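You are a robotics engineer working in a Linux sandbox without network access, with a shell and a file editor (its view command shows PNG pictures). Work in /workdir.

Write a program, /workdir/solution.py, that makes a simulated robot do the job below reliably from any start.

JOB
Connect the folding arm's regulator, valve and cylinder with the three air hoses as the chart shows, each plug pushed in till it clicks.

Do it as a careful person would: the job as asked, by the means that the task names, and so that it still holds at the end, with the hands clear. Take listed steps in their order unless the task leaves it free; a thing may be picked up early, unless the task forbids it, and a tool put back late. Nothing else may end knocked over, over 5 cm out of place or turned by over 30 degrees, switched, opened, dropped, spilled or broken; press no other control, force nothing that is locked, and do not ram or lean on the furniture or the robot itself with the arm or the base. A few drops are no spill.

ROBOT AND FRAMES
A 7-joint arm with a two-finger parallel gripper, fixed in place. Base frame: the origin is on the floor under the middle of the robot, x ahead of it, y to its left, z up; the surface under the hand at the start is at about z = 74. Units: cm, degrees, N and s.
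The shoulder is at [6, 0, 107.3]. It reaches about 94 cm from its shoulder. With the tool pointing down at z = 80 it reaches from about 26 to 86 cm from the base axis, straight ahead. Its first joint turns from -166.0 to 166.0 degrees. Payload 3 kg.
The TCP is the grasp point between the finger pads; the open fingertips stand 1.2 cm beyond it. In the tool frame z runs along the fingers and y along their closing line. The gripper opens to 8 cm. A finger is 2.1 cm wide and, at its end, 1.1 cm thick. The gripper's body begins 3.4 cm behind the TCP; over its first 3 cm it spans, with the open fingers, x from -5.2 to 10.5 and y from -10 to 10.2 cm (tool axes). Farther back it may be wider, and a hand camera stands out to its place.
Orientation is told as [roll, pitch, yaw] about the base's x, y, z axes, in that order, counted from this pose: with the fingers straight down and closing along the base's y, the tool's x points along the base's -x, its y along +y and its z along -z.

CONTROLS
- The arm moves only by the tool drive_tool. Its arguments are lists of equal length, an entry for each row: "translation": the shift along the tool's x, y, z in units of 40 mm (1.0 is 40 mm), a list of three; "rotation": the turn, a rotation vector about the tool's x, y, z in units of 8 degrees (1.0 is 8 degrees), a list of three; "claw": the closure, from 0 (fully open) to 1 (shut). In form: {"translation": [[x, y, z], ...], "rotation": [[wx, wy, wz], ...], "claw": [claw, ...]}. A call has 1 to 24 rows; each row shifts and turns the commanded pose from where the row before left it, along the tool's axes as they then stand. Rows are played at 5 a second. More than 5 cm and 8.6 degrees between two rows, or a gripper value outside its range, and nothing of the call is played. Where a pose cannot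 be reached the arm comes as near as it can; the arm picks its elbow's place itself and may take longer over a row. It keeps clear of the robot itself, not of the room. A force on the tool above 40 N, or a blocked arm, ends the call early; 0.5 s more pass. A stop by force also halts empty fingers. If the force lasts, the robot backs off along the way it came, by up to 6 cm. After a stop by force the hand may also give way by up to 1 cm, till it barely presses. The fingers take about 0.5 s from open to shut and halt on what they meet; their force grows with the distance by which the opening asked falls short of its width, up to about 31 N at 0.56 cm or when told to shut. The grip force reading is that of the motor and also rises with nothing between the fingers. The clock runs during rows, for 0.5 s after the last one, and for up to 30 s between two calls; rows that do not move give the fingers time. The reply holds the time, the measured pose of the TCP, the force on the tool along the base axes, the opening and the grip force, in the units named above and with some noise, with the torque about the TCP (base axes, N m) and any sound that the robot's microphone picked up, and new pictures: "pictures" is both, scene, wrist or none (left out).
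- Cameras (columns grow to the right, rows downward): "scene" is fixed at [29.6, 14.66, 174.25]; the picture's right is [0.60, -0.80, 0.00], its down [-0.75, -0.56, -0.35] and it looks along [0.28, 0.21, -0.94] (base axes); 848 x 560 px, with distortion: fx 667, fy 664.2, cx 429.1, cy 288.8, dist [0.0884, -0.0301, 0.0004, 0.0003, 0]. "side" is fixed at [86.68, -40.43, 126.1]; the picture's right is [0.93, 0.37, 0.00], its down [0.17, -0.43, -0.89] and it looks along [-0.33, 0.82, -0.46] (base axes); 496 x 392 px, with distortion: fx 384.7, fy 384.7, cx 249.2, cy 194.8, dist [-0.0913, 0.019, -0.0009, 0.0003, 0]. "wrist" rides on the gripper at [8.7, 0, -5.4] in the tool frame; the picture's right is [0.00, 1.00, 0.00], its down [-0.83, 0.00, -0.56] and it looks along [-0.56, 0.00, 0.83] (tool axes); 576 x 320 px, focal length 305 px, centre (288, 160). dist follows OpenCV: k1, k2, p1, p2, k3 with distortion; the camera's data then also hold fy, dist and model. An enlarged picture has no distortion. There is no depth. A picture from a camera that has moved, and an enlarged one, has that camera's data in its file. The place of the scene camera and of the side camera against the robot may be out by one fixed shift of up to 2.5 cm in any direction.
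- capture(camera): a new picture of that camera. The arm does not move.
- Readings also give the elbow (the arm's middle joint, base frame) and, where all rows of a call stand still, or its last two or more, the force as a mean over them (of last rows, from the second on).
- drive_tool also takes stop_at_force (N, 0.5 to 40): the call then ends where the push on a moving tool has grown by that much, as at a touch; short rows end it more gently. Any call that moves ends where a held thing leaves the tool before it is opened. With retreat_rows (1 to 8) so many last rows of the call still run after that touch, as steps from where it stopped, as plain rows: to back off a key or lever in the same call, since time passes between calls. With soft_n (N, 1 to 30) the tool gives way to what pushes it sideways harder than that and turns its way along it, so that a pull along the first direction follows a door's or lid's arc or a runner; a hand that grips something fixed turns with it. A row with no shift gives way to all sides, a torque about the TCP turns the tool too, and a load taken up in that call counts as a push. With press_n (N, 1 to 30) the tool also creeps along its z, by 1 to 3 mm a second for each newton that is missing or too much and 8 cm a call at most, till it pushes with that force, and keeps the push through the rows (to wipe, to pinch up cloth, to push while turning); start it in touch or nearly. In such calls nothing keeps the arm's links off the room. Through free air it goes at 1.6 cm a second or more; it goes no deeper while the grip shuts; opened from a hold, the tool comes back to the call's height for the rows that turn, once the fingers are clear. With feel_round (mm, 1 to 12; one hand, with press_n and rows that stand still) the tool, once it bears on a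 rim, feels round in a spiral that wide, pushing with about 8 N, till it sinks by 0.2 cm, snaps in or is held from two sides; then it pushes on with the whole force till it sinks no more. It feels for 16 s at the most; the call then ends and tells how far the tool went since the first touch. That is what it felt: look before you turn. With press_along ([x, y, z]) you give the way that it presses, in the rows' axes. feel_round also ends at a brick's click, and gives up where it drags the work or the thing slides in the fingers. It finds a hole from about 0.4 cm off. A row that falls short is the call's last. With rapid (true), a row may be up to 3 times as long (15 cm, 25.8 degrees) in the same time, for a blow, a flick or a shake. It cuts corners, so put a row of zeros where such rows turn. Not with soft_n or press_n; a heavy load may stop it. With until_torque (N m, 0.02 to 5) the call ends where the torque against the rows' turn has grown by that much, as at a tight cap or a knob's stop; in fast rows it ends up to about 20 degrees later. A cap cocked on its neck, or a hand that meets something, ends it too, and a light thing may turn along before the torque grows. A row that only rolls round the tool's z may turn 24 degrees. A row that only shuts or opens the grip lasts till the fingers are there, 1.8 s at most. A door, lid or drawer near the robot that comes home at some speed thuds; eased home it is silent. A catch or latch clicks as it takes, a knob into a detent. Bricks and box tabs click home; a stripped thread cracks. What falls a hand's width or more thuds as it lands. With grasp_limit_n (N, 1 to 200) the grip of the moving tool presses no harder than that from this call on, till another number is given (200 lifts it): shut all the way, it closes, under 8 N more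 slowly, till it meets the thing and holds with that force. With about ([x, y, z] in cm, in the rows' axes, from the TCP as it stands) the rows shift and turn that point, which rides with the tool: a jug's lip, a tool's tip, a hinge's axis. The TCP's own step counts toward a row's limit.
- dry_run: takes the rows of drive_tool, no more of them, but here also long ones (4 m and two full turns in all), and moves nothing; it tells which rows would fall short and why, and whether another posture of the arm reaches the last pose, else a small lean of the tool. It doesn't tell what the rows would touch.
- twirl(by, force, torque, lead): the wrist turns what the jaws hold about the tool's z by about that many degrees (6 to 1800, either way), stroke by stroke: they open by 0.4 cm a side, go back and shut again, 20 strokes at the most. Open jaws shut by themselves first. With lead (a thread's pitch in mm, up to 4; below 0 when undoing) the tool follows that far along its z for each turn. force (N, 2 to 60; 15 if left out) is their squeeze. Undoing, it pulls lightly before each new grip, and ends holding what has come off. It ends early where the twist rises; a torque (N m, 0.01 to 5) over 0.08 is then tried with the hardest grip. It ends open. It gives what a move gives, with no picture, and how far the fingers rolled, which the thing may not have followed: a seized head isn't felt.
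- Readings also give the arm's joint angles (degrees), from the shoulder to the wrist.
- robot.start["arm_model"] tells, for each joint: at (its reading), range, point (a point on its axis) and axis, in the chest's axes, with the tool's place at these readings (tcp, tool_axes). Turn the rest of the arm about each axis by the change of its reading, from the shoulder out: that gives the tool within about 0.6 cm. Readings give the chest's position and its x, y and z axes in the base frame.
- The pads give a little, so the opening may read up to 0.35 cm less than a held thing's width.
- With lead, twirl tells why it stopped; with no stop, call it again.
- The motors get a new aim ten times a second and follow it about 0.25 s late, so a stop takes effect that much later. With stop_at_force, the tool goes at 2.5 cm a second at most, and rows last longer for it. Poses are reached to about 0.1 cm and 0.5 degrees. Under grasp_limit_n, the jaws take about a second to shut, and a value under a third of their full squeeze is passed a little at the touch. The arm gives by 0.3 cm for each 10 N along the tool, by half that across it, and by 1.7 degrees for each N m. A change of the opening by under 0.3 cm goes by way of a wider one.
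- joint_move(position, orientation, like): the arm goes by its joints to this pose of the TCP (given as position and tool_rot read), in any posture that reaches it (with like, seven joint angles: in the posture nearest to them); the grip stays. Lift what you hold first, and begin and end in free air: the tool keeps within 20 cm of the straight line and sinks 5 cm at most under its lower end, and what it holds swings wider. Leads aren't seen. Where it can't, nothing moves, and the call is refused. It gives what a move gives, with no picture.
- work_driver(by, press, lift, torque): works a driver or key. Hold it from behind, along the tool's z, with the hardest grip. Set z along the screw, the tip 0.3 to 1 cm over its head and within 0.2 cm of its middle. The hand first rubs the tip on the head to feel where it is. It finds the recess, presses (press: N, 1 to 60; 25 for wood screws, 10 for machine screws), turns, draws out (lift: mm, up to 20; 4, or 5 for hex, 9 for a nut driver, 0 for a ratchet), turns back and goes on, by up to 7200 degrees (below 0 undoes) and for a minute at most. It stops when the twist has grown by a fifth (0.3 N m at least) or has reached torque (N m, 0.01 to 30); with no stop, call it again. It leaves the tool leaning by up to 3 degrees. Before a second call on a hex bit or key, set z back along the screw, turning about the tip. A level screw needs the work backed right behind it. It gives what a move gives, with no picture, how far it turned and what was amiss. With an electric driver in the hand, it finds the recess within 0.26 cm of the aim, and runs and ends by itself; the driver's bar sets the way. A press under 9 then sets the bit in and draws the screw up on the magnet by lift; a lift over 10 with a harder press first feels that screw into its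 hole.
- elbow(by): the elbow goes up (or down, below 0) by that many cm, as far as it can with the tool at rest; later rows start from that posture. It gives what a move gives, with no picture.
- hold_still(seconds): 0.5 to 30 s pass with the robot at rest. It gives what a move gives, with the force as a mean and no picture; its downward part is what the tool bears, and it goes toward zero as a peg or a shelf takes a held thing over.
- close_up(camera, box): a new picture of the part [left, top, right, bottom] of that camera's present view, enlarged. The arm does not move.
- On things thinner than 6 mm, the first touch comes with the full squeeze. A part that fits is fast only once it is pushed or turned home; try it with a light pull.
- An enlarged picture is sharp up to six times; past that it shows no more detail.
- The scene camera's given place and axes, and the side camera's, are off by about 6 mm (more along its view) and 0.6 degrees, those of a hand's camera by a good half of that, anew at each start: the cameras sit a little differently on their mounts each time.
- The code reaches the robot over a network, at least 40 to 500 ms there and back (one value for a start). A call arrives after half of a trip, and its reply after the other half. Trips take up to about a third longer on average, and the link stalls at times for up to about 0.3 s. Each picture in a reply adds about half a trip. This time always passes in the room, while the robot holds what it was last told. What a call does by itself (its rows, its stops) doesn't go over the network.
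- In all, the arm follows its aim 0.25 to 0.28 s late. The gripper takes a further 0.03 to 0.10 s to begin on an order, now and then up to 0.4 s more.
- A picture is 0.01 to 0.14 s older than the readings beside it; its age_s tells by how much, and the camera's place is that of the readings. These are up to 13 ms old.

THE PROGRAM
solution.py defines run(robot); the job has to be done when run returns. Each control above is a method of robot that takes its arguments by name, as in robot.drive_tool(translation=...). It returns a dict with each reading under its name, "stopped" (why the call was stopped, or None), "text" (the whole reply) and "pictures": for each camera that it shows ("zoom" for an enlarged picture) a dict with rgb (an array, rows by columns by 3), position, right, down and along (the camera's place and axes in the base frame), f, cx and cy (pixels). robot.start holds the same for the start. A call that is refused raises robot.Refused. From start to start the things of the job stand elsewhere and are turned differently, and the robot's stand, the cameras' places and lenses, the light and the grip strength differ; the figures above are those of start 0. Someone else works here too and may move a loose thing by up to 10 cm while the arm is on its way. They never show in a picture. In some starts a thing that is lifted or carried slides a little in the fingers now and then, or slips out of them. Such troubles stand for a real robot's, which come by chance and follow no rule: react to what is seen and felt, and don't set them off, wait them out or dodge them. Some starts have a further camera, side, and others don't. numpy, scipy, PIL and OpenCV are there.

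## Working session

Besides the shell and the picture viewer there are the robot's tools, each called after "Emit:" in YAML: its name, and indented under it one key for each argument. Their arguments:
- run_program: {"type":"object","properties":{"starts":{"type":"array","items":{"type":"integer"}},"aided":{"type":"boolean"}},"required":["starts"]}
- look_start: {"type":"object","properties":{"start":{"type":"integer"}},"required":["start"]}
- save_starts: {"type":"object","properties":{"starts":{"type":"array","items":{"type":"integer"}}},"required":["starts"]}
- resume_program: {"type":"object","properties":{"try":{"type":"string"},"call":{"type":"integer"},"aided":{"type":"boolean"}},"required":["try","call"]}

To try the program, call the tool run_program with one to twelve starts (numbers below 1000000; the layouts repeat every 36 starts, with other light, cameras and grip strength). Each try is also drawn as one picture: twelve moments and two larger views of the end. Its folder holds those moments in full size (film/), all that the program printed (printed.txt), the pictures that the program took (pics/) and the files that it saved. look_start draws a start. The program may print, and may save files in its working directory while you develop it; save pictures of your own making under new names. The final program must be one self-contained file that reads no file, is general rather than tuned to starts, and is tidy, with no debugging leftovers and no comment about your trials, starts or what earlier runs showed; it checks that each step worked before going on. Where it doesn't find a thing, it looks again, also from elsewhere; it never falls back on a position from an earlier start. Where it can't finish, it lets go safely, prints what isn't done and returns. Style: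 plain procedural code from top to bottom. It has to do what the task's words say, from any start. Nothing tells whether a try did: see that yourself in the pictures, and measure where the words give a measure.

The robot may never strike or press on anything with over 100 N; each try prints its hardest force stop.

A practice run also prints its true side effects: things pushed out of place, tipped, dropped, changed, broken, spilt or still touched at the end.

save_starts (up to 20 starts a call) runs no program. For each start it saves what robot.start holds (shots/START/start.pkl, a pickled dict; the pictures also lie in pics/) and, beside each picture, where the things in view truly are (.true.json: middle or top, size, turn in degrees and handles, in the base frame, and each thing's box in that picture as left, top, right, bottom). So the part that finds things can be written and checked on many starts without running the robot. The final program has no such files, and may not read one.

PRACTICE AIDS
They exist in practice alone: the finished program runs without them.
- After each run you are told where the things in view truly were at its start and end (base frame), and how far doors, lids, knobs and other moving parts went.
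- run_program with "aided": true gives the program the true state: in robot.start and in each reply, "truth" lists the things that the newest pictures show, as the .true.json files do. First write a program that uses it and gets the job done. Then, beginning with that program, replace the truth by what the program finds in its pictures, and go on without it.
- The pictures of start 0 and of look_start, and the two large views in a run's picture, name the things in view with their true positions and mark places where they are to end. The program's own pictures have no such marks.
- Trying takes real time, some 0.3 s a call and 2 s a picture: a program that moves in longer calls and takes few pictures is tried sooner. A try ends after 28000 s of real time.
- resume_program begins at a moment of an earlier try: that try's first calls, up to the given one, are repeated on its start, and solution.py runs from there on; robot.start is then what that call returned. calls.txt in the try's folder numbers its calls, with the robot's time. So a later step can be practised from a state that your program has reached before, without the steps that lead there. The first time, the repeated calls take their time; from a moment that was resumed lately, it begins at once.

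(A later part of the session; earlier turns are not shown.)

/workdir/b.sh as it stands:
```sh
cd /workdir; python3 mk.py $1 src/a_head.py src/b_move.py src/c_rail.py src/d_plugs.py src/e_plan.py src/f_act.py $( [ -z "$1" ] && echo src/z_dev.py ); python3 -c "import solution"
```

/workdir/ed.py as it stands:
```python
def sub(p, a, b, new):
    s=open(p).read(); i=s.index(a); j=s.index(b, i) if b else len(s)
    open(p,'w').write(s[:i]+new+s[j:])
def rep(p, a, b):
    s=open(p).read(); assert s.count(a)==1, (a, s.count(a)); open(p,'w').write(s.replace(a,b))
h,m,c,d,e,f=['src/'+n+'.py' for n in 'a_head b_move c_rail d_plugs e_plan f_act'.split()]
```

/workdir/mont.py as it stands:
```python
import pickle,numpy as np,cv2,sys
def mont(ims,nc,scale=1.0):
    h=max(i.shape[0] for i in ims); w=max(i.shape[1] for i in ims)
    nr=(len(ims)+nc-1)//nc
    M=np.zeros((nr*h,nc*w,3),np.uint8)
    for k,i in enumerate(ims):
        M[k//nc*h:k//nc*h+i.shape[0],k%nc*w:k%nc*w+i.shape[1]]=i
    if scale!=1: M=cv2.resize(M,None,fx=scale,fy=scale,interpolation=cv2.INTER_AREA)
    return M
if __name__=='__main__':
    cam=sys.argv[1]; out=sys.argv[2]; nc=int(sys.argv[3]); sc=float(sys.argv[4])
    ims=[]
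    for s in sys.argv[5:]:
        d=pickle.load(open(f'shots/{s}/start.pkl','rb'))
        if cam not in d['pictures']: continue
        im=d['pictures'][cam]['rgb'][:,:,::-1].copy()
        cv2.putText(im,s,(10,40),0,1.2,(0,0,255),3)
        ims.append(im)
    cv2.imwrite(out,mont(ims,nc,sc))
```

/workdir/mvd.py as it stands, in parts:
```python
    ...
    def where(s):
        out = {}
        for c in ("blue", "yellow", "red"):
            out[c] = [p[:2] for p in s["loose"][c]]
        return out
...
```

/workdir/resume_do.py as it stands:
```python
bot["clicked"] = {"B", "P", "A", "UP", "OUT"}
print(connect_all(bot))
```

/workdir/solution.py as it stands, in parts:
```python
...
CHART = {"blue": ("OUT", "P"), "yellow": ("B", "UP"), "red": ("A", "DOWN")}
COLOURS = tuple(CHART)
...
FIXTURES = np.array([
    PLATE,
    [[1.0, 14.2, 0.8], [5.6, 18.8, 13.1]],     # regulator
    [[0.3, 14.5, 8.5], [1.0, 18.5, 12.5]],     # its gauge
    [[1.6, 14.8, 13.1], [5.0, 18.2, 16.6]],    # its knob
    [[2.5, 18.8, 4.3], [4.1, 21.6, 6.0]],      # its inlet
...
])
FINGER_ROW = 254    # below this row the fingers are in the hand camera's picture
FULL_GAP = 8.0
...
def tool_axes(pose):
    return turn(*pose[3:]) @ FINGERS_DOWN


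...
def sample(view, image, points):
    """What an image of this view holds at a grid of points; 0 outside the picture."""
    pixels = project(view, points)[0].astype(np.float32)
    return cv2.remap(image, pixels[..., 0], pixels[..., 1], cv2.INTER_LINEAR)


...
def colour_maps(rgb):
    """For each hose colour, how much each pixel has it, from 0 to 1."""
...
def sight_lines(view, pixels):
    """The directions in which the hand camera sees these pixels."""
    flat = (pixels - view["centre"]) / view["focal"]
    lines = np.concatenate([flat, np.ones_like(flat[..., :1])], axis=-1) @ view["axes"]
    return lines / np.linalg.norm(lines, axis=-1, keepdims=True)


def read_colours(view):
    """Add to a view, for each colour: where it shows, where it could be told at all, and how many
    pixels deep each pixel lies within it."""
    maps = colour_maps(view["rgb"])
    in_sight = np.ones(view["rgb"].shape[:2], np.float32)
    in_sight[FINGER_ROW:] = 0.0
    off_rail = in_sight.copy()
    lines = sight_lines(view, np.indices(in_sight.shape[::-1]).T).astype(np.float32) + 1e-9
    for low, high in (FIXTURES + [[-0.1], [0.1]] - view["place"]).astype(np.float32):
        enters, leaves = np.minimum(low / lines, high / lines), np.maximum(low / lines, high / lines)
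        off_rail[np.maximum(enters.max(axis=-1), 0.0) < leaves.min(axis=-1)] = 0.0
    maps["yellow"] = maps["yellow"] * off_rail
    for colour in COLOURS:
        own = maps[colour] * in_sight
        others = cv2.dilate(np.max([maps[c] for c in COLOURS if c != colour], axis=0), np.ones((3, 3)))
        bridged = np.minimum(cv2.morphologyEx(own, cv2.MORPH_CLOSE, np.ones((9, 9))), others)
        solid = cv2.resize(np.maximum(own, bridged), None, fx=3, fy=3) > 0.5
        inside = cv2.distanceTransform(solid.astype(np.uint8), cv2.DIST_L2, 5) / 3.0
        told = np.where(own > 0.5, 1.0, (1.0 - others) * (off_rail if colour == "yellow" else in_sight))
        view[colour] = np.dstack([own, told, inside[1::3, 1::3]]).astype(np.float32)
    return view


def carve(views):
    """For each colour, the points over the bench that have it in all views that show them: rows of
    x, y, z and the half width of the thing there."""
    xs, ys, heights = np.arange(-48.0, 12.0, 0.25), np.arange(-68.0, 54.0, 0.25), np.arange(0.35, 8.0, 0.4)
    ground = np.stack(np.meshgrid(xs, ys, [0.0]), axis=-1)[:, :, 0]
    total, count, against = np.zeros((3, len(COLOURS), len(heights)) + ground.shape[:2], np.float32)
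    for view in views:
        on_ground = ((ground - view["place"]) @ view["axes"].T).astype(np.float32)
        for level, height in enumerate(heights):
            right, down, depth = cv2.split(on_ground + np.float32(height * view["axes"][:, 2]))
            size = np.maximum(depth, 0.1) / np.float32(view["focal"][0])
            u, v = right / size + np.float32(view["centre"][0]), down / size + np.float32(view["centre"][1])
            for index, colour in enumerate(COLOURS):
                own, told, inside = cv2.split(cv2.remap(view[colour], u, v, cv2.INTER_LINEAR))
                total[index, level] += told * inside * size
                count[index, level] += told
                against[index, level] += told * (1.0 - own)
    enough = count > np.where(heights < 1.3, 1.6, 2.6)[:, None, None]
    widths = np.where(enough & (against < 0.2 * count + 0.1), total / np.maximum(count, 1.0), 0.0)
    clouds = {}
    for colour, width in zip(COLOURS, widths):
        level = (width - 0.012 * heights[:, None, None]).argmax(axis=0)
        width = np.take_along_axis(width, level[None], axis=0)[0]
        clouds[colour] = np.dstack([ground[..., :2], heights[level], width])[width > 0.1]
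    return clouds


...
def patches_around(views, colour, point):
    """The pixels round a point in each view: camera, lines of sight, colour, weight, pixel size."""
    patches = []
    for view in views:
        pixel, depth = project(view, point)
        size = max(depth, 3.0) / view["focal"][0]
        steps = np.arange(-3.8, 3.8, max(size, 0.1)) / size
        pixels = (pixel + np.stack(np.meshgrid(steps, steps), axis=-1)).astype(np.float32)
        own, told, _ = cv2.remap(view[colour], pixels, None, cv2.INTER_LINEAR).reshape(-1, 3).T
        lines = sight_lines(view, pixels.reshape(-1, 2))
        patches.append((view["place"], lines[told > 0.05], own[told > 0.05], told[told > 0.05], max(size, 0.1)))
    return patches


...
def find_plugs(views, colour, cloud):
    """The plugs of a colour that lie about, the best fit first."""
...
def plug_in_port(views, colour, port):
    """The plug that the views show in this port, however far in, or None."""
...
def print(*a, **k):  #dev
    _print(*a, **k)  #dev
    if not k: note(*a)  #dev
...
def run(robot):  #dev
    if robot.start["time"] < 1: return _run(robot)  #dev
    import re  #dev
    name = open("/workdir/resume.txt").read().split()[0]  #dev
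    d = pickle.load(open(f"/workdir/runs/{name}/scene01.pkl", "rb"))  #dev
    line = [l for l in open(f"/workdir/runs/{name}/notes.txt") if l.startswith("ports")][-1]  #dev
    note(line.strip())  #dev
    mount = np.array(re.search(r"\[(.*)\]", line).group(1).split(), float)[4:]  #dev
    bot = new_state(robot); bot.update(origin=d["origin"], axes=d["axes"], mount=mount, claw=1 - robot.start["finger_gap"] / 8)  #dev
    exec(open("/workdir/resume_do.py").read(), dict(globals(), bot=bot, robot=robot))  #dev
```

```bash
cd /workdir; cat > /tmp/cl.py <<'E'
import sys; sys.path.insert(0,'/workdir')
from solution import *
for pose in ([-5.3,3.7,1.9,-43.6,22.4,0.3],[-4.6,3.1,3.2,-41.4,25.3,0.3],[-4.9,3.4,2.6,-40.7,22.3,0.1],[-5,3.5,2.3,-40.6,22.1,-0.1],[-5.1,3.6,2.2,-43.2,22.2,.2]):
    pose=np.array(pose); A=tool_axes(pose)
    pts=np.array([[1,7,8.4],[1,6,8.4],[1,5,8.4],[1.6,5,11.4],[0,5.5,6.25],[1,7,7]])
    print(pose, 'n',(np.array([.82,0,-.57])@A).round(2)); print(((pts-pose[:3])@A).round(2).tolist())
E
python3 /tmp/cl.py; sed -n 1,140p src/c_rail.py | head -150
```

```text
[ -5.3   3.7   1.9 -43.6  22.4   0.3] n [-0.33  0.56  0.76]
[[-4.59, 6.76, -5.1], [-5.23, 6.04, -4.84], [-5.87, 5.31, -4.58], [-7.41, 5.74, -7.19], [-4.06, 4.97, -3.01], [-4.06, 6.75, -3.81]]
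[ -4.6   3.1   3.2 -41.4  25.3   0.3] n [-0.31  0.54  0.78]
[[-3.69, 6.65, -3.97], [-4.29, 5.9, -3.69], [-4.88, 5.15, -3.42], [-6.57, 5.56, -5.93], [-2.99, 4.85, -1.94], [-3.09, 6.64, -2.71]]
[ -4.9   3.4   2.6 -40.7  22.3   0.1] n [-0.36  0.53  0.76]
[[-4.17, 6.58, -4.55], [-4.77, 5.83, -4.3], [-5.37, 5.07, -4.06], [-6.93, 5.46, -6.66], [-3.56, 4.79, -2.48], [-3.64, 6.58, -3.25]]
[ -5.    3.5   2.3 -40.6  22.1  -0.1] n [-0.36  0.53  0.76]
[[-4.41, 6.55, -4.81], [-5.01, 5.79, -4.56], [-5.61, 5.04, -4.31], [-7.16, 5.42, -6.92], [-3.8, 4.77, -2.73], [-3.88, 6.56, -3.51]]
[ -5.1   3.6   2.2 -43.2  22.2   0.2] n [-0.34  0.56  0.76]
[[-4.3, 6.67, -4.92], [-4.94, 5.94, -4.66], [-5.57, 5.21, -4.4], [-7.11, 5.63, -7.02], [-3.77, 4.89, -2.82], [-3.78, 6.67, -3.62]]


# ---------------------------------------------------------------- finding the rail

def set_frame(bot, place, heading):
    """Make the frame at this place and heading, told in the working frame, the working frame."""
    bot["origin"] = bot["origin"] + bot["axes"] @ place
    bot["axes"] = bot["axes"] @ turn(heading)


def find_plate(view, middle, span, cell, headings):
    """The best fit of the yellow plate on the bench: its score, and the rail frame that it gives."""
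    yellow = colour_maps(view["rgb"])["yellow"]
    steps = np.arange(-span, span, cell)
    grid = np.stack(np.meshgrid(steps, steps, [0.7], indexing="ij"), axis=-1)[:, :, 0]
    width, length = np.round((PLATE[1, :2] - PLATE[0, :2]) / cell).astype(int) | 1
    rim = 2 * int(2.5 / cell)
    best = (-1.0, None, None)
    for heading in headings:
        points = grid @ turn(heading).T + middle
        seen = sample(view, yellow, points)
        inner = cv2.blur(seen, (length, width), borderType=cv2.BORDER_CONSTANT)
        outer = cv2.blur(seen, (length + rim, width + rim), borderType=cv2.BORDER_CONSTANT)
        around = outer * (length + rim) * (width + rim) / (length * width) - inner
        score = inner - 1.5 * around
        at = np.unravel_index(score.argmax(), score.shape)
        if score[at] > best[0]:
            best = (score[at], points[at] - turn(heading) @ np.r_[PLATE.mean(axis=0)[:2], 0.7], heading)
    return best


def spot_rail(bot, sweep):
    """Set the rough rail frame from the fixed cameras or, with sweep, from a look round with the
    hand camera. Tells whether the rail was seen."""
    bot["origin"], bot["axes"] = BENCH_HEIGHT * UP, np.eye(3)
    fixed = [name for name in ("scene", "side") if name in bot["robot"].start["pictures"]]
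    for source in (30.0, 0.0, -30.0, -60.0, 60.0) if sweep else fixed:
        if sweep:
            view = view_from(bot, np.r_[turn(source) @ [48.0, 0.0, 42.0], source, 0.0, 0.0])
        else:
            view = make_view(bot, bot["robot"].capture(camera=source)["pictures"][source], False)
        score, place, heading = find_plate(
            view, np.array([55.0, 0.0, 0.0]), 100.0, 0.7, np.arange(-90.0, 90.0, 2.5))
        if score > 0.3:
            if turn(heading)[:, 0] @ place < 0.0:
                place = place + 2.0 * turn(heading) @ np.r_[PLATE.mean(axis=0)[:2], 0.0]
                heading += 180.0
            set_frame(bot, place, heading)
            note("rough rail", round(score, 2), place.round(1), heading)  #dev
            return True
    return False


def find_bore(view, guess, span):
    """The pixel of the port's mouth near a guess, and how well it matches: a dark bore, a grey
    ring and a brass face."""
    cell, half = 0.04, 19
    count = half + int(span / cell)
    steps = np.arange(-count, count + 1) * cell
    face = guess + np.stack(np.meshgrid([0.0], steps, steps, indexing="ij"), axis=-1)[0]
    patch = sample(view, view["rgb"].astype(np.float32), face)
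    radius = np.hypot(*np.mgrid[-half:half + 1, -half:half + 1])[..., None] * cell
    bore, ring = ramp(radius, 0.32, 0.36), ramp(radius, 0.40, 0.44)
    pattern = (1 - bore) * [25, 28, 28] + (bore - ring) * [125, 125, 120] + ring * [105, 80, 20]
    blur = 0.9 * np.linalg.norm(guess - view["place"]) / view["focal"][0] / cell
    pattern = cv2.GaussianBlur(pattern.astype(np.float32), (0, 0), blur)
    disc = np.repeat(radius < 0.72, 3, axis=2).astype(np.float32)
    match = cv2.matchTemplate(patch, pattern, cv2.TM_CCOEFF_NORMED, mask=disc)
    match = np.nan_to_num(match, nan=0.0, posinf=0.0, neginf=0.0)
    i, j = np.add(np.unravel_index(match[1:-1, 1:-1].argmax(), np.subtract(match.shape, 2)), 1)
    offsets = [0.5 * (a - c) / min(a - 2 * b + c, -1e-6)
               for a, b, c in (match[i - 1:i + 2, j], match[i, j - 1:j + 2])]
    found = face[i + half, j + half] + np.r_[0.0, np.clip(offsets, -1.0, 1.0)] * cell
    return project(view, found)[0], match[i, j]


def fit_ports(views, guess, span):
    """Fit the rail frame (place, heading) and the camera's mount to the ports in the views.
    Gives these ten numbers, the count of sightings that agree, and their scatter in pixels."""
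    def as_seen(view, unknowns):
        view = remounted(view, unknowns[4:])
        axes = turn(unknowns[3])
        return dict(view, place=(view["place"] - unknowns[:3]) @ axes, axes=view["axes"] @ axes)

    sightings = []
    for index, view in enumerate(views):
        view = as_seen(view, guess)
        for port in PORT_Y:
            (u, v), _ = project(view, port_mouth(port))
            sight = port_mouth(port) - view["place"]
            if 20 < u < 556 and 20 < v < FINGER_ROW - 10 and sight[0] > 0.55 * np.linalg.norm(sight):
                pixel, match = find_bore(view, port_mouth(port), span)
                if match > 0.6:
                    sightings.append((index, port_mouth(port), pixel))
    if len(sightings) < 3:
        return guess, 0, np.inf

    def misses(unknowns):
        seen = [as_seen(view, unknowns) for view in views]
        errors = [project(seen[index], mouth)[0] - pixel for index, mouth, pixel in sightings]
        return np.r_[np.ravel(errors), 0.3 * unknowns[4:], 0.05 * unknowns[:4]]

    fit = least_squares(misses, guess, loss="soft_l1", f_scale=0.3)
    errors = np.linalg.norm(fit.fun[:-10].reshape(-1, 2), axis=1)
    return fit.x, int((errors < 1.0).sum()), float(np.median(errors))


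def measure_rail(bot, variant):
    """Refine the rail frame from above, then calibrate it and the camera's mount on the ports."""
    rise(bot)
    middle = np.array([4.0, -8.0, 0.0])
    for _ in range(3):
        view = view_from(bot, aiming_pose(bot, middle, 0.0, -5.0, 0.0, 50.0 + 3.0 * variant))
        score, place, heading = find_plate(view, middle, 55.0, 0.25, np.arange(-10.0, 10.1, 0.5))
        note("plate", round(score, 2), place.round(2), heading)  #dev
        if score < 0.25:
            return False
        set_frame(bot, place, heading)
        if np.linalg.norm(place) < 7.0:
            break
    looks = [(-22.0, 15.0, 22.0, 0.0), (0.0, 30.0, 20.0, 0.0), (0.0, 0.0, 18.0, 22.0),
             (0.0, 0.0, 0.0, 0.0), (0.0, 0.0, 28.0, 0.0), (0.0, 0.0, 18.0, -22.0),
             (0.0, -30.0, 20.0, 0.0), (10.0, 0.0, 20.0, 0.0)]
    views = []
    for y, heading, tilt, roll in looks:
        target = np.array([0.0, y + variant, PORT_Z])
        pose = aiming_pose(bot, target, heading, tilt, roll, 25.0 + variant, low=0.1)
        views.append(view_from(bot, pose))
    unknowns = np.zeros(10)
    for span in (1.6, 0.6, 0.3):
        unknowns, count, scatter = fit_ports(views, unknowns, span)
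        note("ports", unknowns.round(3), count, round(scatter, 3))  #dev
    if count < 16 or scatter > 0.5:
        return False
    set_frame(bot, unknowns[:3], unknowns[3])
    bot["mount"] = unknowns[4:]
    return True
```

```bash
cd /workdir; grep -E '^round|^(OUT|P|B|A|DOWN|UP):' runs/031_start33/notes.txt | head -20| cut -c1-170; grep -E '^round|^(OUT|P|B|A|DOWN|UP):' runs/031_start105/notes.txt | cut -c1-170; python3 vs.py 031_start33 23 3 5 6 8
```

```text
round 1 OUT(-16,27,33|0.6,30,3.2) P(-5,12,36|-9.0,22,3.2) B(-5,3,-44|0.6,22,3.2) UP(-16,-13,-43|0.6,20,3.2) A(-15,-22,5|0.6,22,3.2) DOWN(-13,-42,7|0.6,20,3.2)
B: the fingers did not get hold of the plug
round 2 OUT(-16,27,32|0.6,30,3.2) P(-6,12,36|-9.0,22,3.2) B(-5,3,-44|0.6,22,3.2) UP(-16,-13,-43|0.6,20,3.2) DOWN(-15,-22,5|0.6,20,3.2)
B: its plug is pushed home
round 3 OUT(-16,27,45|0.6,30,3.2P) P(-4,5,22|-9.0,22,3.2P) UP(-17,-18,-31|0.6,20,3.2) DOWN(-15,-22,5|0.6,20,3.2)
P: its plug is drawn into the open
round 4 OUT(-16,26,38|0.6,30,3.2) P(-9,9,36|-9.0,22,3.2) UP(-17,-18,-33|0.6,20,3.2) DOWN(-15,-22,5|0.6,20,3.2)
P: its plug is drawn into the open
round 5 OUT(-21,21,11|-0.3,30,3.2) P(-18,11,37|0.6,22,3.2) UP(-30,-13,-69|-0.4,6,3.2) DOWN(-15,-22,5|0.6,20,3.2)
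P: its plug is pushed home
round 6 OUT(-22,25,55|0.6,30,3.2) DOWN(-15,-22,5|0.6,20,3.2)
OUT: its plug is pushed home
round 7 DOWN(-15,-22,5|0.6,20,3.2)
DOWN: its plug is pushed home
round 8 A(-13,-42,-34|0.6,22,3.2)
A: its plug is pushed home
round 9
round 10
round 11 UP(-30,-0,194|-9.0,None,None)
UP: its plug is drawn into the open
round 1 OUT(-16,28,31|0.6,30,3.2P) P(-6,12,35|0.6,30,3.2P) B(-5,3,-44|0.6,22,3.2) UP(-16,-13,-43|0.6,20,3.2) A(-15,-22,5|0.6,22,3.2) DOWN(-13,-42,5|0.6,20,3.2)
B: its plug is pushed home
round 2 OUT(-16,27,44|0.6,30,3.2) P(-4,5,24|-9.0,22,3.2) UP(-17,-17,-30|0.6,20,3.2) A(-15,-22,4|0.6,22,3.2) DOWN(-13,-42,5|0.6,20,3.2)
A: its plug is pushed home
round 3 OUT(-16,27,44|0.6,30,3.2P) P(-4,5,23|-9.0,22,3.2P) UP(-17,-17,-30|0.6,20,3.2) DOWN(-13,-35,-50|0.6,20,3.2)
P: its plug is drawn into the open
round 4 OUT(-16,26,35|0.6,30,3.2) P(-9,9,36|-9.0,22,3.2) UP(-17,-17,-32|0.6,20,3.2) DOWN(-13,-35,-50|0.6,20,3.2)
P: its plug is drawn into the open
round 5 OUT(-24,19,29|-1.5,30,3.2P) P(-17,11,52|0.6,22,3.2P) UP(-20,-15,-33|0.3,20,3.2) DOWN(-13,-34,-49|0.6,20,3.2)
P: its plug is pushed home
round 6 OUT(-25,21,58|0.2,30,3.2) UP(-20,-15,-35|0.0,20,3.2) DOWN(-13,-34,-49|0.6,20,3.2)
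UP: its plug is pushed home
round 7 OUT(-25,20,79|0.6,30,3.2) DOWN(-10,-34,-43|0.6,20,3.2)
OUT: its plug is pushed home
round 8 DOWN(-10,-34,-42|0.6,20,3.2)
DOWN: its plug is pushed home
```

View /workdir/v/a.png

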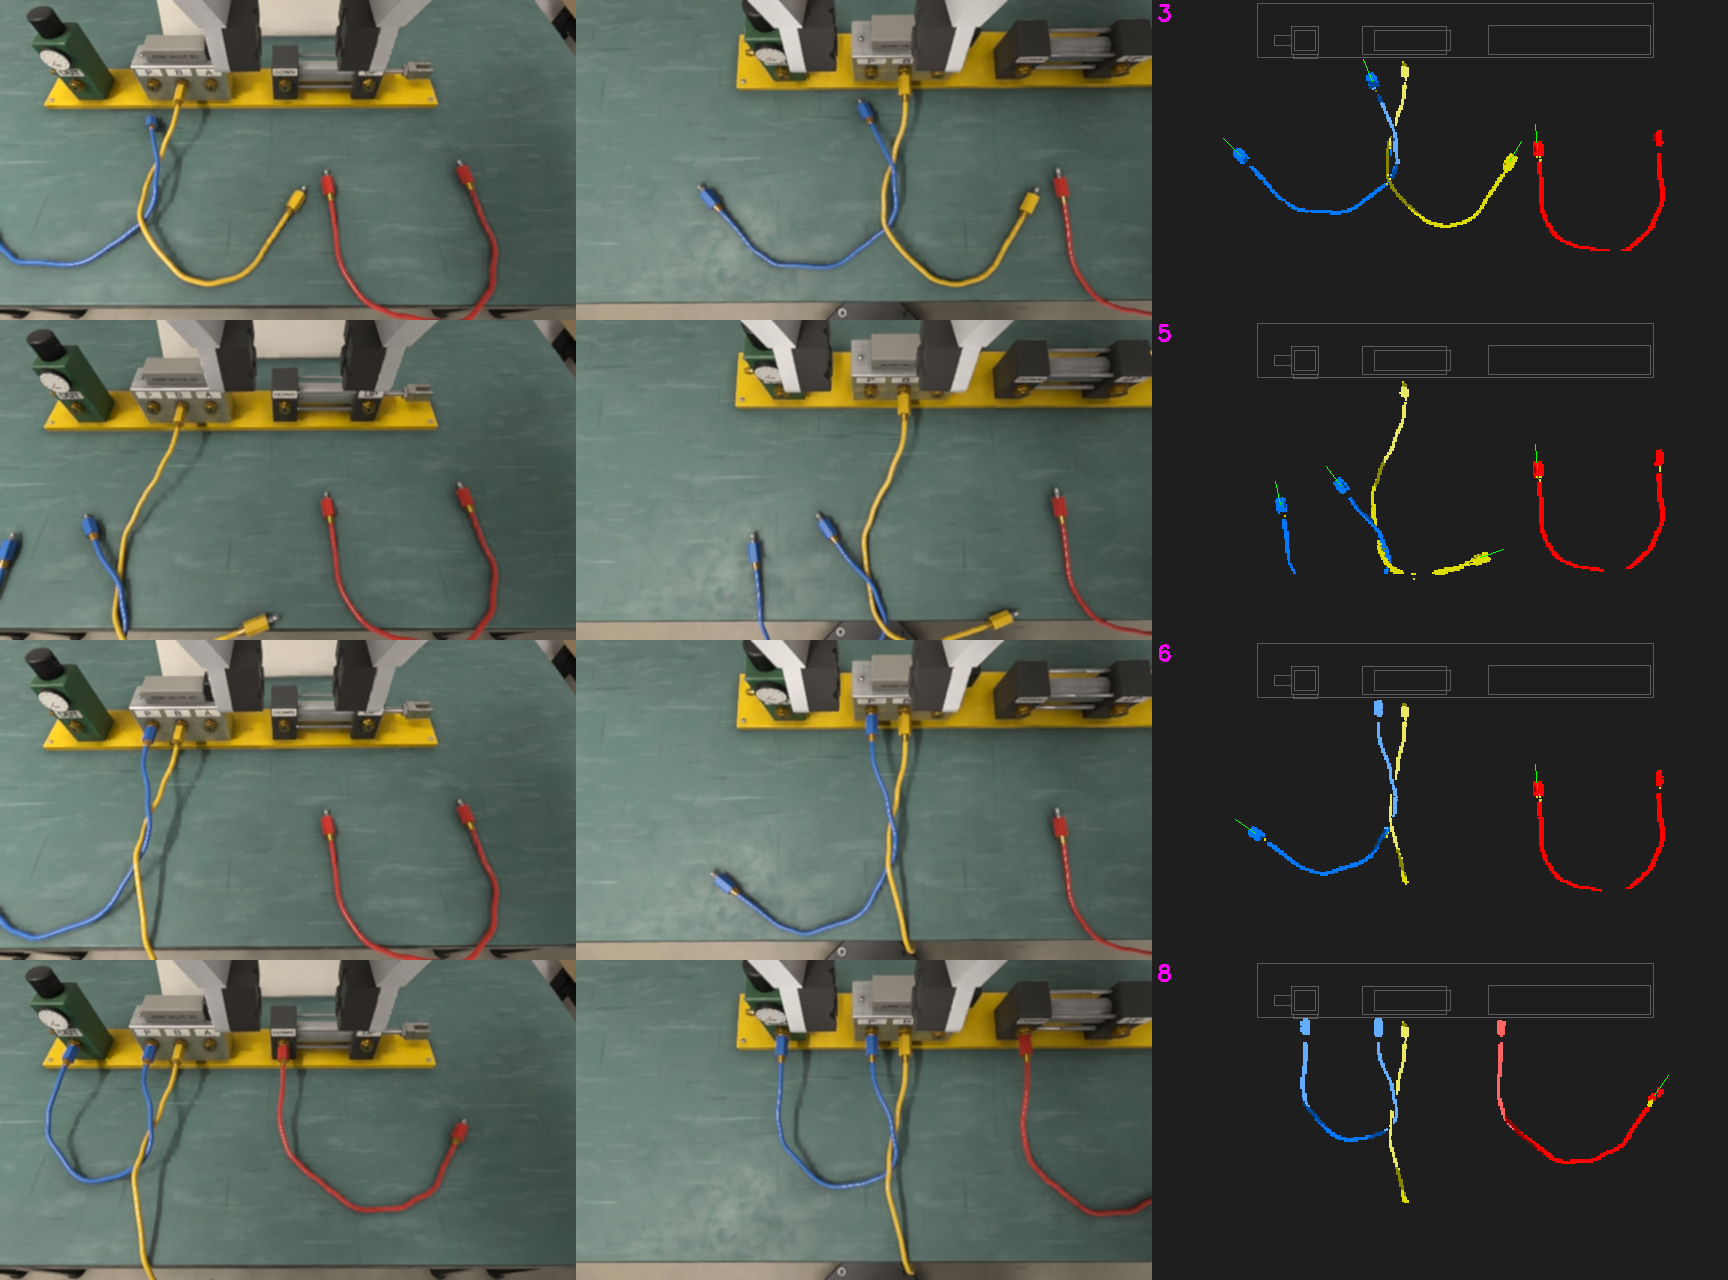

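```bash
cd /workdir; cat runs/030_start33/printed.txt | cut -c1-150; cat > /tmp/bk.py <<'E'
import glob,pickle,numpy as np,re
from multiprocessing import Pool
def one(d):
    out=[]
    for f in sorted(glob.glob(d+'/scene*.pkl')):
        s=pickle.load(open(f,'rb'))
        xs=[p[0] for v in s['loose'].values() for p in v]
        back=min(c[:,0].min() for c in s['clouds'].values() if len(c))
        out.append((min(xs) if xs else 0,back,sum(map(len,s['loose'].values()))+len(s['in_port'])))
    return d,out,s['origin'],np.degrees(np.arctan2(s['axes'][1,0],s['axes'][0,0]))
for d,o,org,h in Pool(4).map(one,sorted(glob.glob('runs/02[78]_*')+glob.glob('runs/031_*'))):
    o=np.array(o); print(d[5:],'dist %.0f'%(org[:2]@[np.cos(np.radians(h)),np.sin(np.radians(h))]),'plug',o[0,0].round(),o[:,0].min().round(),'hose',o[0,1].round(),o[:,1].min().round(),'seen',o[:,2].astype(int).tolist())
E
python3 /tmp/bk.py
```

```text
B: its plug is pushed home
P: its plug is drawn into the open
P: its plug is drawn into the open
P: its plug is pushed home
OUT: its plug is pushed home
DOWN: its plug is pushed home
A: its plug is pushed home
No plug to work on is in sight; looking from elsewhere.
No plug to work on is in sight; looking from elsewhere.
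UP: its plug is drawn into the open
No plug to work on is in sight; looking from elsewhere.
No plug to work on is in sight; looking from elsewhere.
UP: its hose did not come all the way
No plug to work on is in sight; looking from elsewhere.
No plug to work on is in sight; looking from elsewhere.
UP: its hose did not come all the way
No plug to work on is in sight; looking from elsewhere.
No plug to work on is in sight; looking from elsewhere.
UP: its plug is drawn into the open
No plug to work on is in sight; looking from elsewhere.
No plug to work on is in sight; looking from elsewhere.
UP: its hose did not come all the way
No plug to work on is in sight; looking from elsewhere.
No plug to work on is in sight; looking from elsewhere.
UP: its hose did not come all the way
No plug to work on is in sight; looking from elsewhere.
No plug to work on is in sight; looking from elsewhere.
UP: its hose did not come all the way
No plug to work on is in sight; looking from elsewhere.
No plug to work on is in sight; looking from elsewhere.
UP: its hose did not come all the way
No plug to work on is in sight; looking from elsewhere.
Not done: the ports UP are not known to be connected.
027_start36 dist 77 plug -17.0 -17.0 hose -32.0 -32.0 seen [6, 6, 6, 6, 6, 6, 6]
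027_start37 dist 67 plug -16.0 -16.0 hose -32.0 -33.0 seen [6, 6, 6, 6, 6, 6, 6, 6, 6, 6]
027_start38 dist 77 plug -17.0 -17.0 hose -32.0 -32.0 seen [6, 6, 6, 6, 6, 6, 6]
027_start40 dist 72 plug -25.0 -27.0 hose -32.0 -32.0 seen [6, 6, 6, 6, 6, 6, 6]
027_start41 dist 72 plug -16.0 -16.0 hose -28.0 -28.0 seen [6, 6, 6, 6, 6, 6, 6]
027_start42 dist 77 plug -17.0 -17.0 hose -32.0 -32.0 seen [6, 6, 6, 6, 6, 6, 6]
027_start43 dist 77 plug -16.0 -16.0 hose -32.0 -32.0 seen [6, 6, 6, 6, 6, 6, 6, 6]
027_start44 dist 72 plug -20.0 -23.0 hose -32.0 -32.0 seen [6, 6, 6, 6, 6, 6, 6, 6]
027_start45 dist 72 plug -21.0 -21.0 hose -32.0 -32.0 seen [6, 6, 6, 6, 6, 6, 6]
027_start46 dist 72 plug -17.0 -17.0 hose -30.0 -30.0 seen [6, 6, 6, 6, 6, 6, 6, 6]
027_start47 dist 77 plug -19.0 -19.0 hose -32.0 -32.0 seen [6, 6, 6, 6, 6, 6, 6]
027_start48 dist 82 plug -22.0 -22.0 hose -33.0 -33.0 seen [6, 6, 6, 6, 6, 6, 6, 6]
028_start49 dist 77 plug -15.0 -15.0 hose -27.0 -27.0 seen [6, 6, 6, 6, 6, 6, 6, 6, 6]
028_start50 dist 67 plug -24.0 -24.0 hose -32.0 -32.0 seen [6, 6, 6, 6, 6, 6, 6, 6, 6, 6]
028_start51 dist 77 plug -16.0 -16.0 hose -30.0 -30.0 seen [6, 6, 6, 6, 6, 6, 6]
028_start52 dist 77 plug -12.0 -12.0 hose -28.0 -28.0 seen [6, 6, 6, 6, 6, 6, 6, 6]
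028_start53 dist 77 plug -20.0 -20.0 hose -34.0 -34.0 seen [6, 6, 6, 6, 6, 6, 6, 6]
028_start54 dist 72 plug -11.0 -11.0 hose -27.0 -27.0 seen [6, 6, 6, 6, 6, 6, 6, 6]
028_start55 dist 72 plug -16.0 -16.0 hose -28.0 -28.0 seen [6, 6, 6, 6, 6, 6, 6]
028_start56 dist 77 plug -17.0 -17.0 hose -33.0 -34.0 seen [6, 6, 6, 6, 6, 6, 6, 6, 6]
028_start57 dist 67 plug -14.0 -14.0 hose -29.0 -29.0 seen [6, 6, 6, 6, 6, 6, 6]
028_start58 dist 67 plug -18.0 -18.0 hose -32.0 -32.0 seen [6, 6, 6, 6, 6, 6, 6]
028_start59 dist 67 plug -13.0 -13.0 hose -31.0 -31.0 seen [6, 6, 6, 6, 6, 6, 6]
028_start60 dist 77 plug -17.0 -17.0 hose -32.0 -32.0 seen [6, 6, 6, 6, 6, 6, 6, 6, 6]
031_start105 dist 72 plug -16.0 -25.0 hose -32.0 -33.0 seen [6, 6, 6, 6, 6, 6, 6, 6, 6]
031_start30 dist 77 plug -18.0 -18.0 hose -32.0 -32.0 seen [5, 4, 5, 5, 5, 5, 5, 6, 6]
031_start33 dist 72 plug -16.0 -30.0 hose -32.0 -33.0 seen [6, 5, 5, 5, 5, 4, 4, 5, 5, 5, 5, 5, 5, 5, 5, 5, 5, 6, 6, 6, 6, 6, 6, 6]
031_start69 dist 72 plug -16.0 -25.0 hose -32.0 -33.0 seen [6, 6, 6, 5, 5, 5, 6, 6, 6, 6, 6, 6, 6, 6, 6, 6, 6]
```

```bash
cd /workdir; cat > /tmp/ed2.py <<'E'
import sys; sys.path.insert(0,'/workdir')
from solution import *
import glob,pickle
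from mont import mont
ims=[]
for d in sorted(glob.glob('runs/02[78]_*')+glob.glob('runs/031_start3*')):
    s=pickle.load(open(d+'/scene01.pkl','rb'))
    xs,ys=np.arange(-10,-45,-0.25),np.arange(50,-65,-0.4)
    g=np.stack(np.meshgrid(xs,ys,[0.],indexing='ij'),-1)[:,:,0]
    im=np.zeros(g.shape,np.uint8)
    for k in (0,5,1,4,2,3):
        t=sample(s['views'][k],s['views'][k]['rgb'],g); m=t.min(-1)>8
        im[m]=t[m]
    im=im[...,::-1].copy()
    for x in (-30,-35): im[int((-10-x)/.25),::6]=(255,0,255)
    cv2.putText(im,d[-2:],(3,15),0,.5,(255,255,255),1); ims.append(im)
cv2.imwrite('v/a.png',mont(ims,6,1))
E
python3 /tmp/ed2.py
```

```text
(no output)
```

View /workdir/v/a.png

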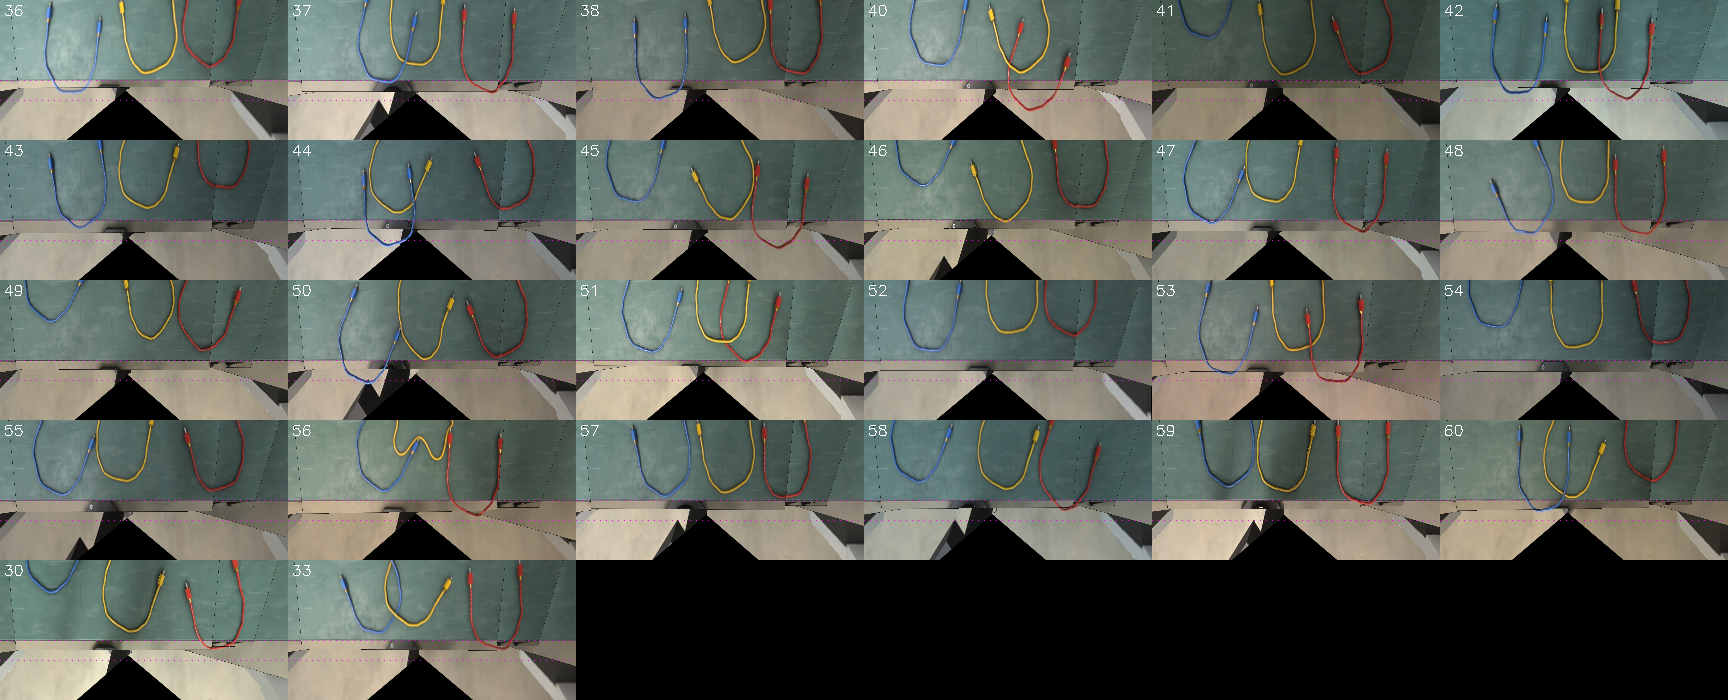

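```bash
cd /workdir; python3 t_dec.py all '02[78]_*/scene*' '031_*/scene*' > /tmp/dec_old.txt; wc -l /tmp/dec_old.txt; grep -c DRAG /tmp/dec_old.txt
cat > /tmp/e1.py <<'E'
from ed import *
rep(h,"FINGER_ROW = 254 ","FINGER_ROW = 244 ")
rep(c,"20 < v < FINGER_ROW - 10 and","20 < v < FINGER_ROW and")
sub(d,"def read_colours","    for colour in COLOURS:\n        own = maps",'''def read_colours(view):
    """Add to a view, for each colour: where it shows, where it could be told at all, how many
    pixels deep each pixel lies within it, and how far the view is free of the rail."""
    maps = colour_maps(view["rgb"])
    in_sight = np.ones(view["rgb"].shape[:2], np.float32)
    in_sight[FINGER_ROW:] = 0.0
    lines = sight_lines(view, np.indices(in_sight.shape[::-1]).T).astype(np.float32) + 1e-9
    reach = np.full_like(in_sight, 500.0)
    for low, high in (FIXTURES + [[-0.1], [0.1]] - view["place"]).astype(np.float32):
        enters = np.maximum(np.minimum(low / lines, high / lines).max(axis=-1), 0.0)
        leaves = np.maximum(low / lines, high / lines).min(axis=-1)
        reach = np.where(enters < leaves, np.minimum(reach, enters), reach)
    off_rail = in_sight * (reach == 500.0)
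    free = reach * (lines @ view["axes"][2])
    maps["yellow"] = maps["yellow"] * off_rail
''')
rep(d,"np.dstack([own, told, inside[1::3, 1::3]])","np.dstack([own, told, inside[1::3, 1::3], free])")
rep(d,'''                own, told, inside = cv2.split(cv2.remap(view[colour], u, v, cv2.INTER_LINEAR))
''','''                own, told, inside, free = cv2.split(cv2.remap(view[colour], u, v, cv2.INTER_LINEAR))
                told = told * (free > depth - 1.0)
''')
rep(d,'''        own, told, _ = cv2.remap(view[colour], pixels, None, cv2.INTER_LINEAR).reshape(-1, 3).T
''','''        own, told, _, free = cv2.remap(view[colour], pixels, None, cv2.INTER_LINEAR).reshape(-1, 4).T
        told = told * np.maximum(free > depth - 3.0, own > 0.5)
''')
E
python3 /tmp/e1.py 2>&1 || (cp /tmp/e1.py ./_e.py; python3 _e.py; rm _e.py); sh b.sh
cat > t_see.py <<'E'
from solution import *
import solution,sys,glob,time
from multiprocessing import Pool
solution.note=lambda *a:None
def one(f):
    d=pickle.load(open(f,'rb')); views=[read_colours(v) for v in d['views']]
    clouds=carve(views); inp={}; loose={}
    for colour,ports in CHART.items():
        for port in ports:
            p=plug_in_port(views,colour,port)
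            if p is not None: inp[port]=p
        loose[colour]=find_plugs(views,colour,clouds[colour])
    s=''
    if set(inp)!=set(d['in_port']): s+=f" ports {sorted(inp)} was {sorted(d['in_port'])}"
    for p in inp:
        if p in d['in_port'] and abs(inp[p][0]-d['in_port'][p][0])>.15: s+=f" {p} depth {inp[p][0]:.2f} was {d['in_port'][p][0]:.2f}"
    for c in COLOURS:
        if len(loose[c])!=len(d['loose'][c]): s+=f" {c} {[p.round().tolist() for p in loose[c]]} was {[p.round().tolist() for p in d['loose'][c]]}"
        else:
            for p in loose[c]:
                q=min(d['loose'][c],key=lambda q:np.linalg.norm(q[:3]-p[:3]))
                if np.linalg.norm(q[:3]-p[:3])>.2 or abs(q[3]-p[3])>5: s+=f" {c} moved {p.round(1)} {q.round(1)}"
    return f[5:-4]+s if s else None
if __name__=='__main__':
    fs=[f for a in sys.argv[1:] for f in sorted(glob.glob(f'runs/{a}.pkl'))]
    print(len(fs))
    for r in Pool(4).map(one,fs):
        if r: print(r)
E
nproc; time python3 t_see.py '031_*/scene*' '02[78]_*/scene0[1357]'
```

```text
204 /tmp/dec_old.txt
25
2
155
Still running in the background as job /tmp/bash_jobs.1000/fa8a95279372 (pid 6335).
```

```bash
cat /tmp/bash_jobs.1000/fa8a95279372/stdout /tmp/bash_jobs.1000/fa8a95279372/stderr | cut -c1-230; grep DRAG /tmp/dec_old.txt | cut -c1-260
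```

```text
204 /tmp/dec_old.txt
25
2
155
031_start30/scene01 blue [[5.0, 32.0, 1.0, -37.0, -1.0], [-8.0, 17.0, 1.0, -40.0, -1.0]] was [[-8.0, 17.0, 1.0, -40.0, -1.0]]
031_start30/scene02 blue [[5.0, 32.0, 1.0, -38.0, -2.0], [-8.0, 17.0, 1.0, -40.0, -1.0]] was [[-8.0, 17.0, 1.0, -40.0, -1.0]] red [[-11.0, -43.0, 1.0, 22.0, 2.0], [-18.0, -25.0, 1.0, 21.0, 1.0]] was [[-18.0, -25.0, 1.0, 21.0, 1.0]
031_start30/scene03 blue [[5.0, 32.0, 1.0, -36.0, -3.0], [-8.0, 17.0, 1.0, -39.0, -1.0]] was [[-8.0, 17.0, 1.0, -39.0, -1.0]] red moved [-11.  -43.2   0.8  22.8   3.4] [-11.1 -43.1   1.1  25.8   9.1]
031_start30/scene04 blue [[5.0, 32.0, 1.0, -38.0, -1.0], [-8.0, 17.0, 1.0, -39.0, -2.0]] was [[-8.0, 17.0, 1.0, -39.0, -2.0]] red moved [-11.  -43.2   0.8  23.1   3.5] [-11.1 -43.1   1.1  25.5   8.8]
031_start30/scene05 blue [[5.0, 32.0, 1.0, -39.0, 0.0], [-8.0, 17.0, 1.0, -39.0, -1.0]] was [[-8.0, 17.0, 1.0, -39.0, -1.0]]
031_start30/scene06 blue [[5.0, 32.0, 1.0, -13.0, -6.0]] was []
031_start30/scene07 blue [[5.0, 32.0, 1.0, -13.0, -3.0]] was []
031_start30/scene08 OUT depth -1.15 was -1.35 DOWN depth -1.15 was -1.35 blue [] was [[5.0, 32.0, 1.0, -12.0, -6.0]]
031_start33/scene02 red [[-13.0, -42.0, 1.0, 5.0, -0.0], [-15.0, -22.0, 1.0, 5.0, -0.0]] was [[-15.0, -22.0, 1.0, 5.0, -0.0]]
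031_start33/scene03 red [[-15.0, -22.0, 1.0, 5.0, 0.0], [-13.0, -42.0, 1.0, 5.0, -0.0]] was [[-15.0, -22.0, 1.0, 5.0, 0.0]]
031_start33/scene04 red [[-15.0, -22.0, 1.0, 5.0, 0.0], [-13.0, -42.0, 1.0, 5.0, 0.0]] was [[-15.0, -22.0, 1.0, 5.0, 0.0]]
031_start33/scene05 red [[-13.0, -42.0, 1.0, 5.0, 0.0], [-15.0, -22.0, 1.0, 5.0, -0.0]] was [[-15.0, -22.0, 1.0, 5.0, -0.0]]
031_start33/scene06 red [[-13.0, -42.0, 1.0, 6.0, 1.0], [-15.0, -22.0, 1.0, 5.0, 0.0]] was [[-15.0, -22.0, 1.0, 5.0, 0.0]]
031_start33/scene07 red [[-13.0, -42.0, 1.0, 6.0, 2.0], [-15.0, -22.0, 1.0, 5.0, 0.0]] was [[-15.0, -22.0, 1.0, 5.0, 0.0]]
031_start69/scene04 red [[-13.0, -42.0, 1.0, 2.0, -4.0], [-15.0, -22.0, 1.0, 5.0, -0.0]] was [[-15.0, -22.0, 1.0, 5.0, -0.0]]
031_start69/scene05 red [[-13.0, -42.0, 1.0, 5.0, 3.0], [-15.0, -22.0, 1.0, 5.0, -0.0]] was [[-15.0, -22.0, 1.0, 5.0, -0.0]]
031_start69/scene06 red [[-13.0, -42.0, 1.0, 2.0, -5.0], [-15.0, -22.0, 1.0, 5.0, -0.0]] was [[-15.0, -22.0, 1.0, 5.0, -0.0]]
031_start69/scene14 yellow [[-8.0, 0.0, 1.0, 8.0, -6.0], [-19.0, -9.0, 1.0, 89.0, 0.0]] was [[-8.0, 0.0, 1.0, 8.0, -6.0]]
027_start46/scene01 blue moved [  1.6  30.2   0.8 -36.1   2.2] [  1.3  30.2   1.  -23.1 -15. ]
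027_start46/scene03 blue moved [  1.6  30.2   0.7 -35.    0. ] [  1.4  30.2   1.  -26.1 -11.1]
028_start49/scene01 blue moved [  2.9  32.5   0.7 -38.1  -0. ] [  2.6  32.4   1.1 -23.4 -17.8]
028_start49/scene03 blue moved [  2.9  32.5   0.7 -38.   -0.3] [  2.5  32.4   1.1 -23.2 -17.8]
028_start55/scene03 red moved [ -5.9 -42.4   0.8  27.1   3.3] [ -5.9 -42.4   0.8  22.1  -6.3]

real	10m52.472s
user	20m32.487s
sys	0m24.315s
027_start37 01 OUT(-9,18,-19|0.6) P(-16,-0,-19|0.6) B(-6,8,-6|0.6) UP(-10,-12,-8|0.6) A(-14,-20,-4|0.6) DOWN(-15,-40,-3|0.6) -> B DRAG [-6.  8.  1. -6.  5.] [-9.  1. -6.] 2.4 0.6 1s
027_start37 02 OUT(-9,18,-18|0.6) P(-16,-0,-14|0.6) B(-9,1,-24|0.6P) UP(-10,-11,2|0.6P) A(-14,-20,-3|0.6) DOWN(-15,-40,-3|0.6) -> P DRAG [-16.  -0.   1. -14.   5.] [ -9.   7. -14.] 2.4 0.9 1s
027_start46 06 OUT(-0,28,12|-9.0) -> OUT DRAG [-4. 27.  1.  8.  5.] [-13.  17.   8.] 1.6 0.7 2s
028_start49 04 OUT(-1,29,13|-9.0) UP(-2,-11,37|-9.0) DOWN(-14,-35,-54|0.6) -> UP DRAG [ -6. -14.   2.  34.  25.] [-14. -21.  -3.] 1.6 0.5 3s
028_start49 07 OUT(-1,29,12|-9.0) -> OUT DRAG [-4. 28.  2. 14. 25.] [-13.  18.  14.] 1.6 0.7 2s
028_start50 03 OUT(-13,24,-31|0.6) P(-24,7,-30|-1.6) UP(-15,-18,-28|0.6) DOWN(-8,-34,-36|0.6) -> P DRAG [-24.   7.   2. -30. -15.] [-13.   4.   0.] 2.4 0.9 2s
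028_start50 06 OUT(-12,25,19|-0.6) DOWN(-9,-32,-36|-0.5) -> OUT DRAG [-12.  25.   1.  19.   5.] [-9. 15. 19.] 2.4 0.9 1s
028_start50 08 DOWN(-9,-32,-35|-0.4) -> DOWN DRAG [-18. -26.   1. -46.   5.] [-20. -22. -10.] 1.6 0.2 2s
028_start56 01 OUT(-5,15,-37|0.6) P(-17,-1,-37|-0.2) B(-7,7,4|0.6) UP(-6,-13,6|0.6) A(-15,-14,-4|-0.9) DOWN(-16,-34,-4|0.6) -> P DRAG [-21.   2.   2. -36. -15.] [-22.  12.   2.] 1.6 0.5 3s
028_start56 04 OUT(-3,17,-23|0.6) UP(-6,-14,24|0.6) A(-15,-17,-16|-0.3) DOWN(-16,-34,-4|0.6) -> A DRAG [-22. -15.   1. -18.   5.] [-20. -20. -18.] 1.6 0.3 2s
028_start60 01 OUT(-14,18,-2|0.6) P(-14,-1,-3|0.6) B(-7,3,-30|0.6) UP(-17,-14,-31|0.6) A(-5,-25,-8|0.6) DOWN(-8,-45,-8|0.6) -> B DRAG [ -7.   3.   1. -30.   5.] [-9. 10.  0.] 2.4 0.5 2s
031_start105 03 OUT(-16,27,44|0.6P) P(-4,5,23|-9.0P) UP(-17,-17,-30|0.6) DOWN(-13,-35,-50|0.6) -> P DRAG [-7.  4.  3. 25.  5.] [-12.   6.  25.] 1.6 0.8 2s
031_start105 04 OUT(-16,26,35|0.6) P(-9,9,36|-9.0) UP(-17,-17,-32|0.6) DOWN(-13,-35,-50|0.6) -> P DRAG [-12.   7.   2.  36.   5.] [-17.   9.   0.] 1.6 0.8 2s
031_start33 03 OUT(-16,27,45|0.6P) P(-4,5,22|-9.0P) UP(-17,-18,-31|0.6) DOWN(-15,-22,5|0.6) -> P DRAG [-7.  4.  3. 24.  5.] [-13.   6.  24.] 1.6 0.8 2s
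031_start33 04 OUT(-16,26,38|0.6) P(-9,9,36|-9.0) UP(-17,-18,-33|0.6) DOWN(-15,-22,5|0.6) -> P DRAG [-12.   6.   2.  33.   5.] [-17.   9.  -3.] 1.6 0.8 1s
031_start33 18 UP(-28,-25,199|-4.6) -> UP DRAG [-28. -25.   1.  19.   5.] [-17. -22. -41.] 2.4 0.8 1s
031_start33 19 UP(-25,-22,186|-1.8) -> UP DRAG [-25. -22.   1.   6.   5.] [-17. -22. -54.] 2.4 0.9 2s
031_start33 20 UP(-14,-28,186|-2.2) -> UP DRAG [-14. -28.   1.   6.   5.] [-13. -23. -54.] 2.4 1.0 2s
031_start69 09 OUT(-17,23,51|0.6) P(-6,2,42|-9.0) B(-3,2,26|-9.0) DOWN(-13,-33,-47|0.6) -> B DRAG [-15.  -6.   2.  54.  25.] [-25. -18.  54.] 1.6 -2.4 1s
031_start69 10 OUT(-19,19,42|0.5) P(-7,5,10|-0.7) B(-8,3,21|-0.4) DOWN(-13,-33,-47|0.6) -> B DRAG [-8.  3.  2. 21. 25.] [-9. -2. 21.] 2.4 -2.1 1s
031_start69 11 OUT(-25,16,36|-1.6) P(-12,6,12|0.6) B(-17,3,41|-0.8) DOWN(-13,-33,-48|0.6) -> B DRAG [-23.  -7.   1.  86.   5.] [-24.  -7.  45.] 1.6 -1.2 0s
031_start69 12 OUT(-25,17,66|0.5) B(-7,0,20|-0.6) DOWN(-13,-33,-48|0.6) -> B DRAG [-19.  -8.   2.  58.   5.] [-28. -23.  58.] 1.6 -1.8 2s
031_start69 13 B(-8,0,9|-0.9) DOWN(-13,-33,-48|0.6) -> B DRAG [-17.  -3.   1.  49.   5.] [-26. -18.  49.] 1.6 -1.0 2s
031_start69 14 B(-8,0,8|-0.9) -> B DRAG [-14.  -1.   2.   8.  25.] [-15. -13.   8.] 1.6 -2.8 3s
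031_start69 15 B(-19,-2,51|-0.3) -> B DRAG [-22.  -6.   2.  47. -15.] [-18.  -7.  -4.] 1.6 0.2 2s
```

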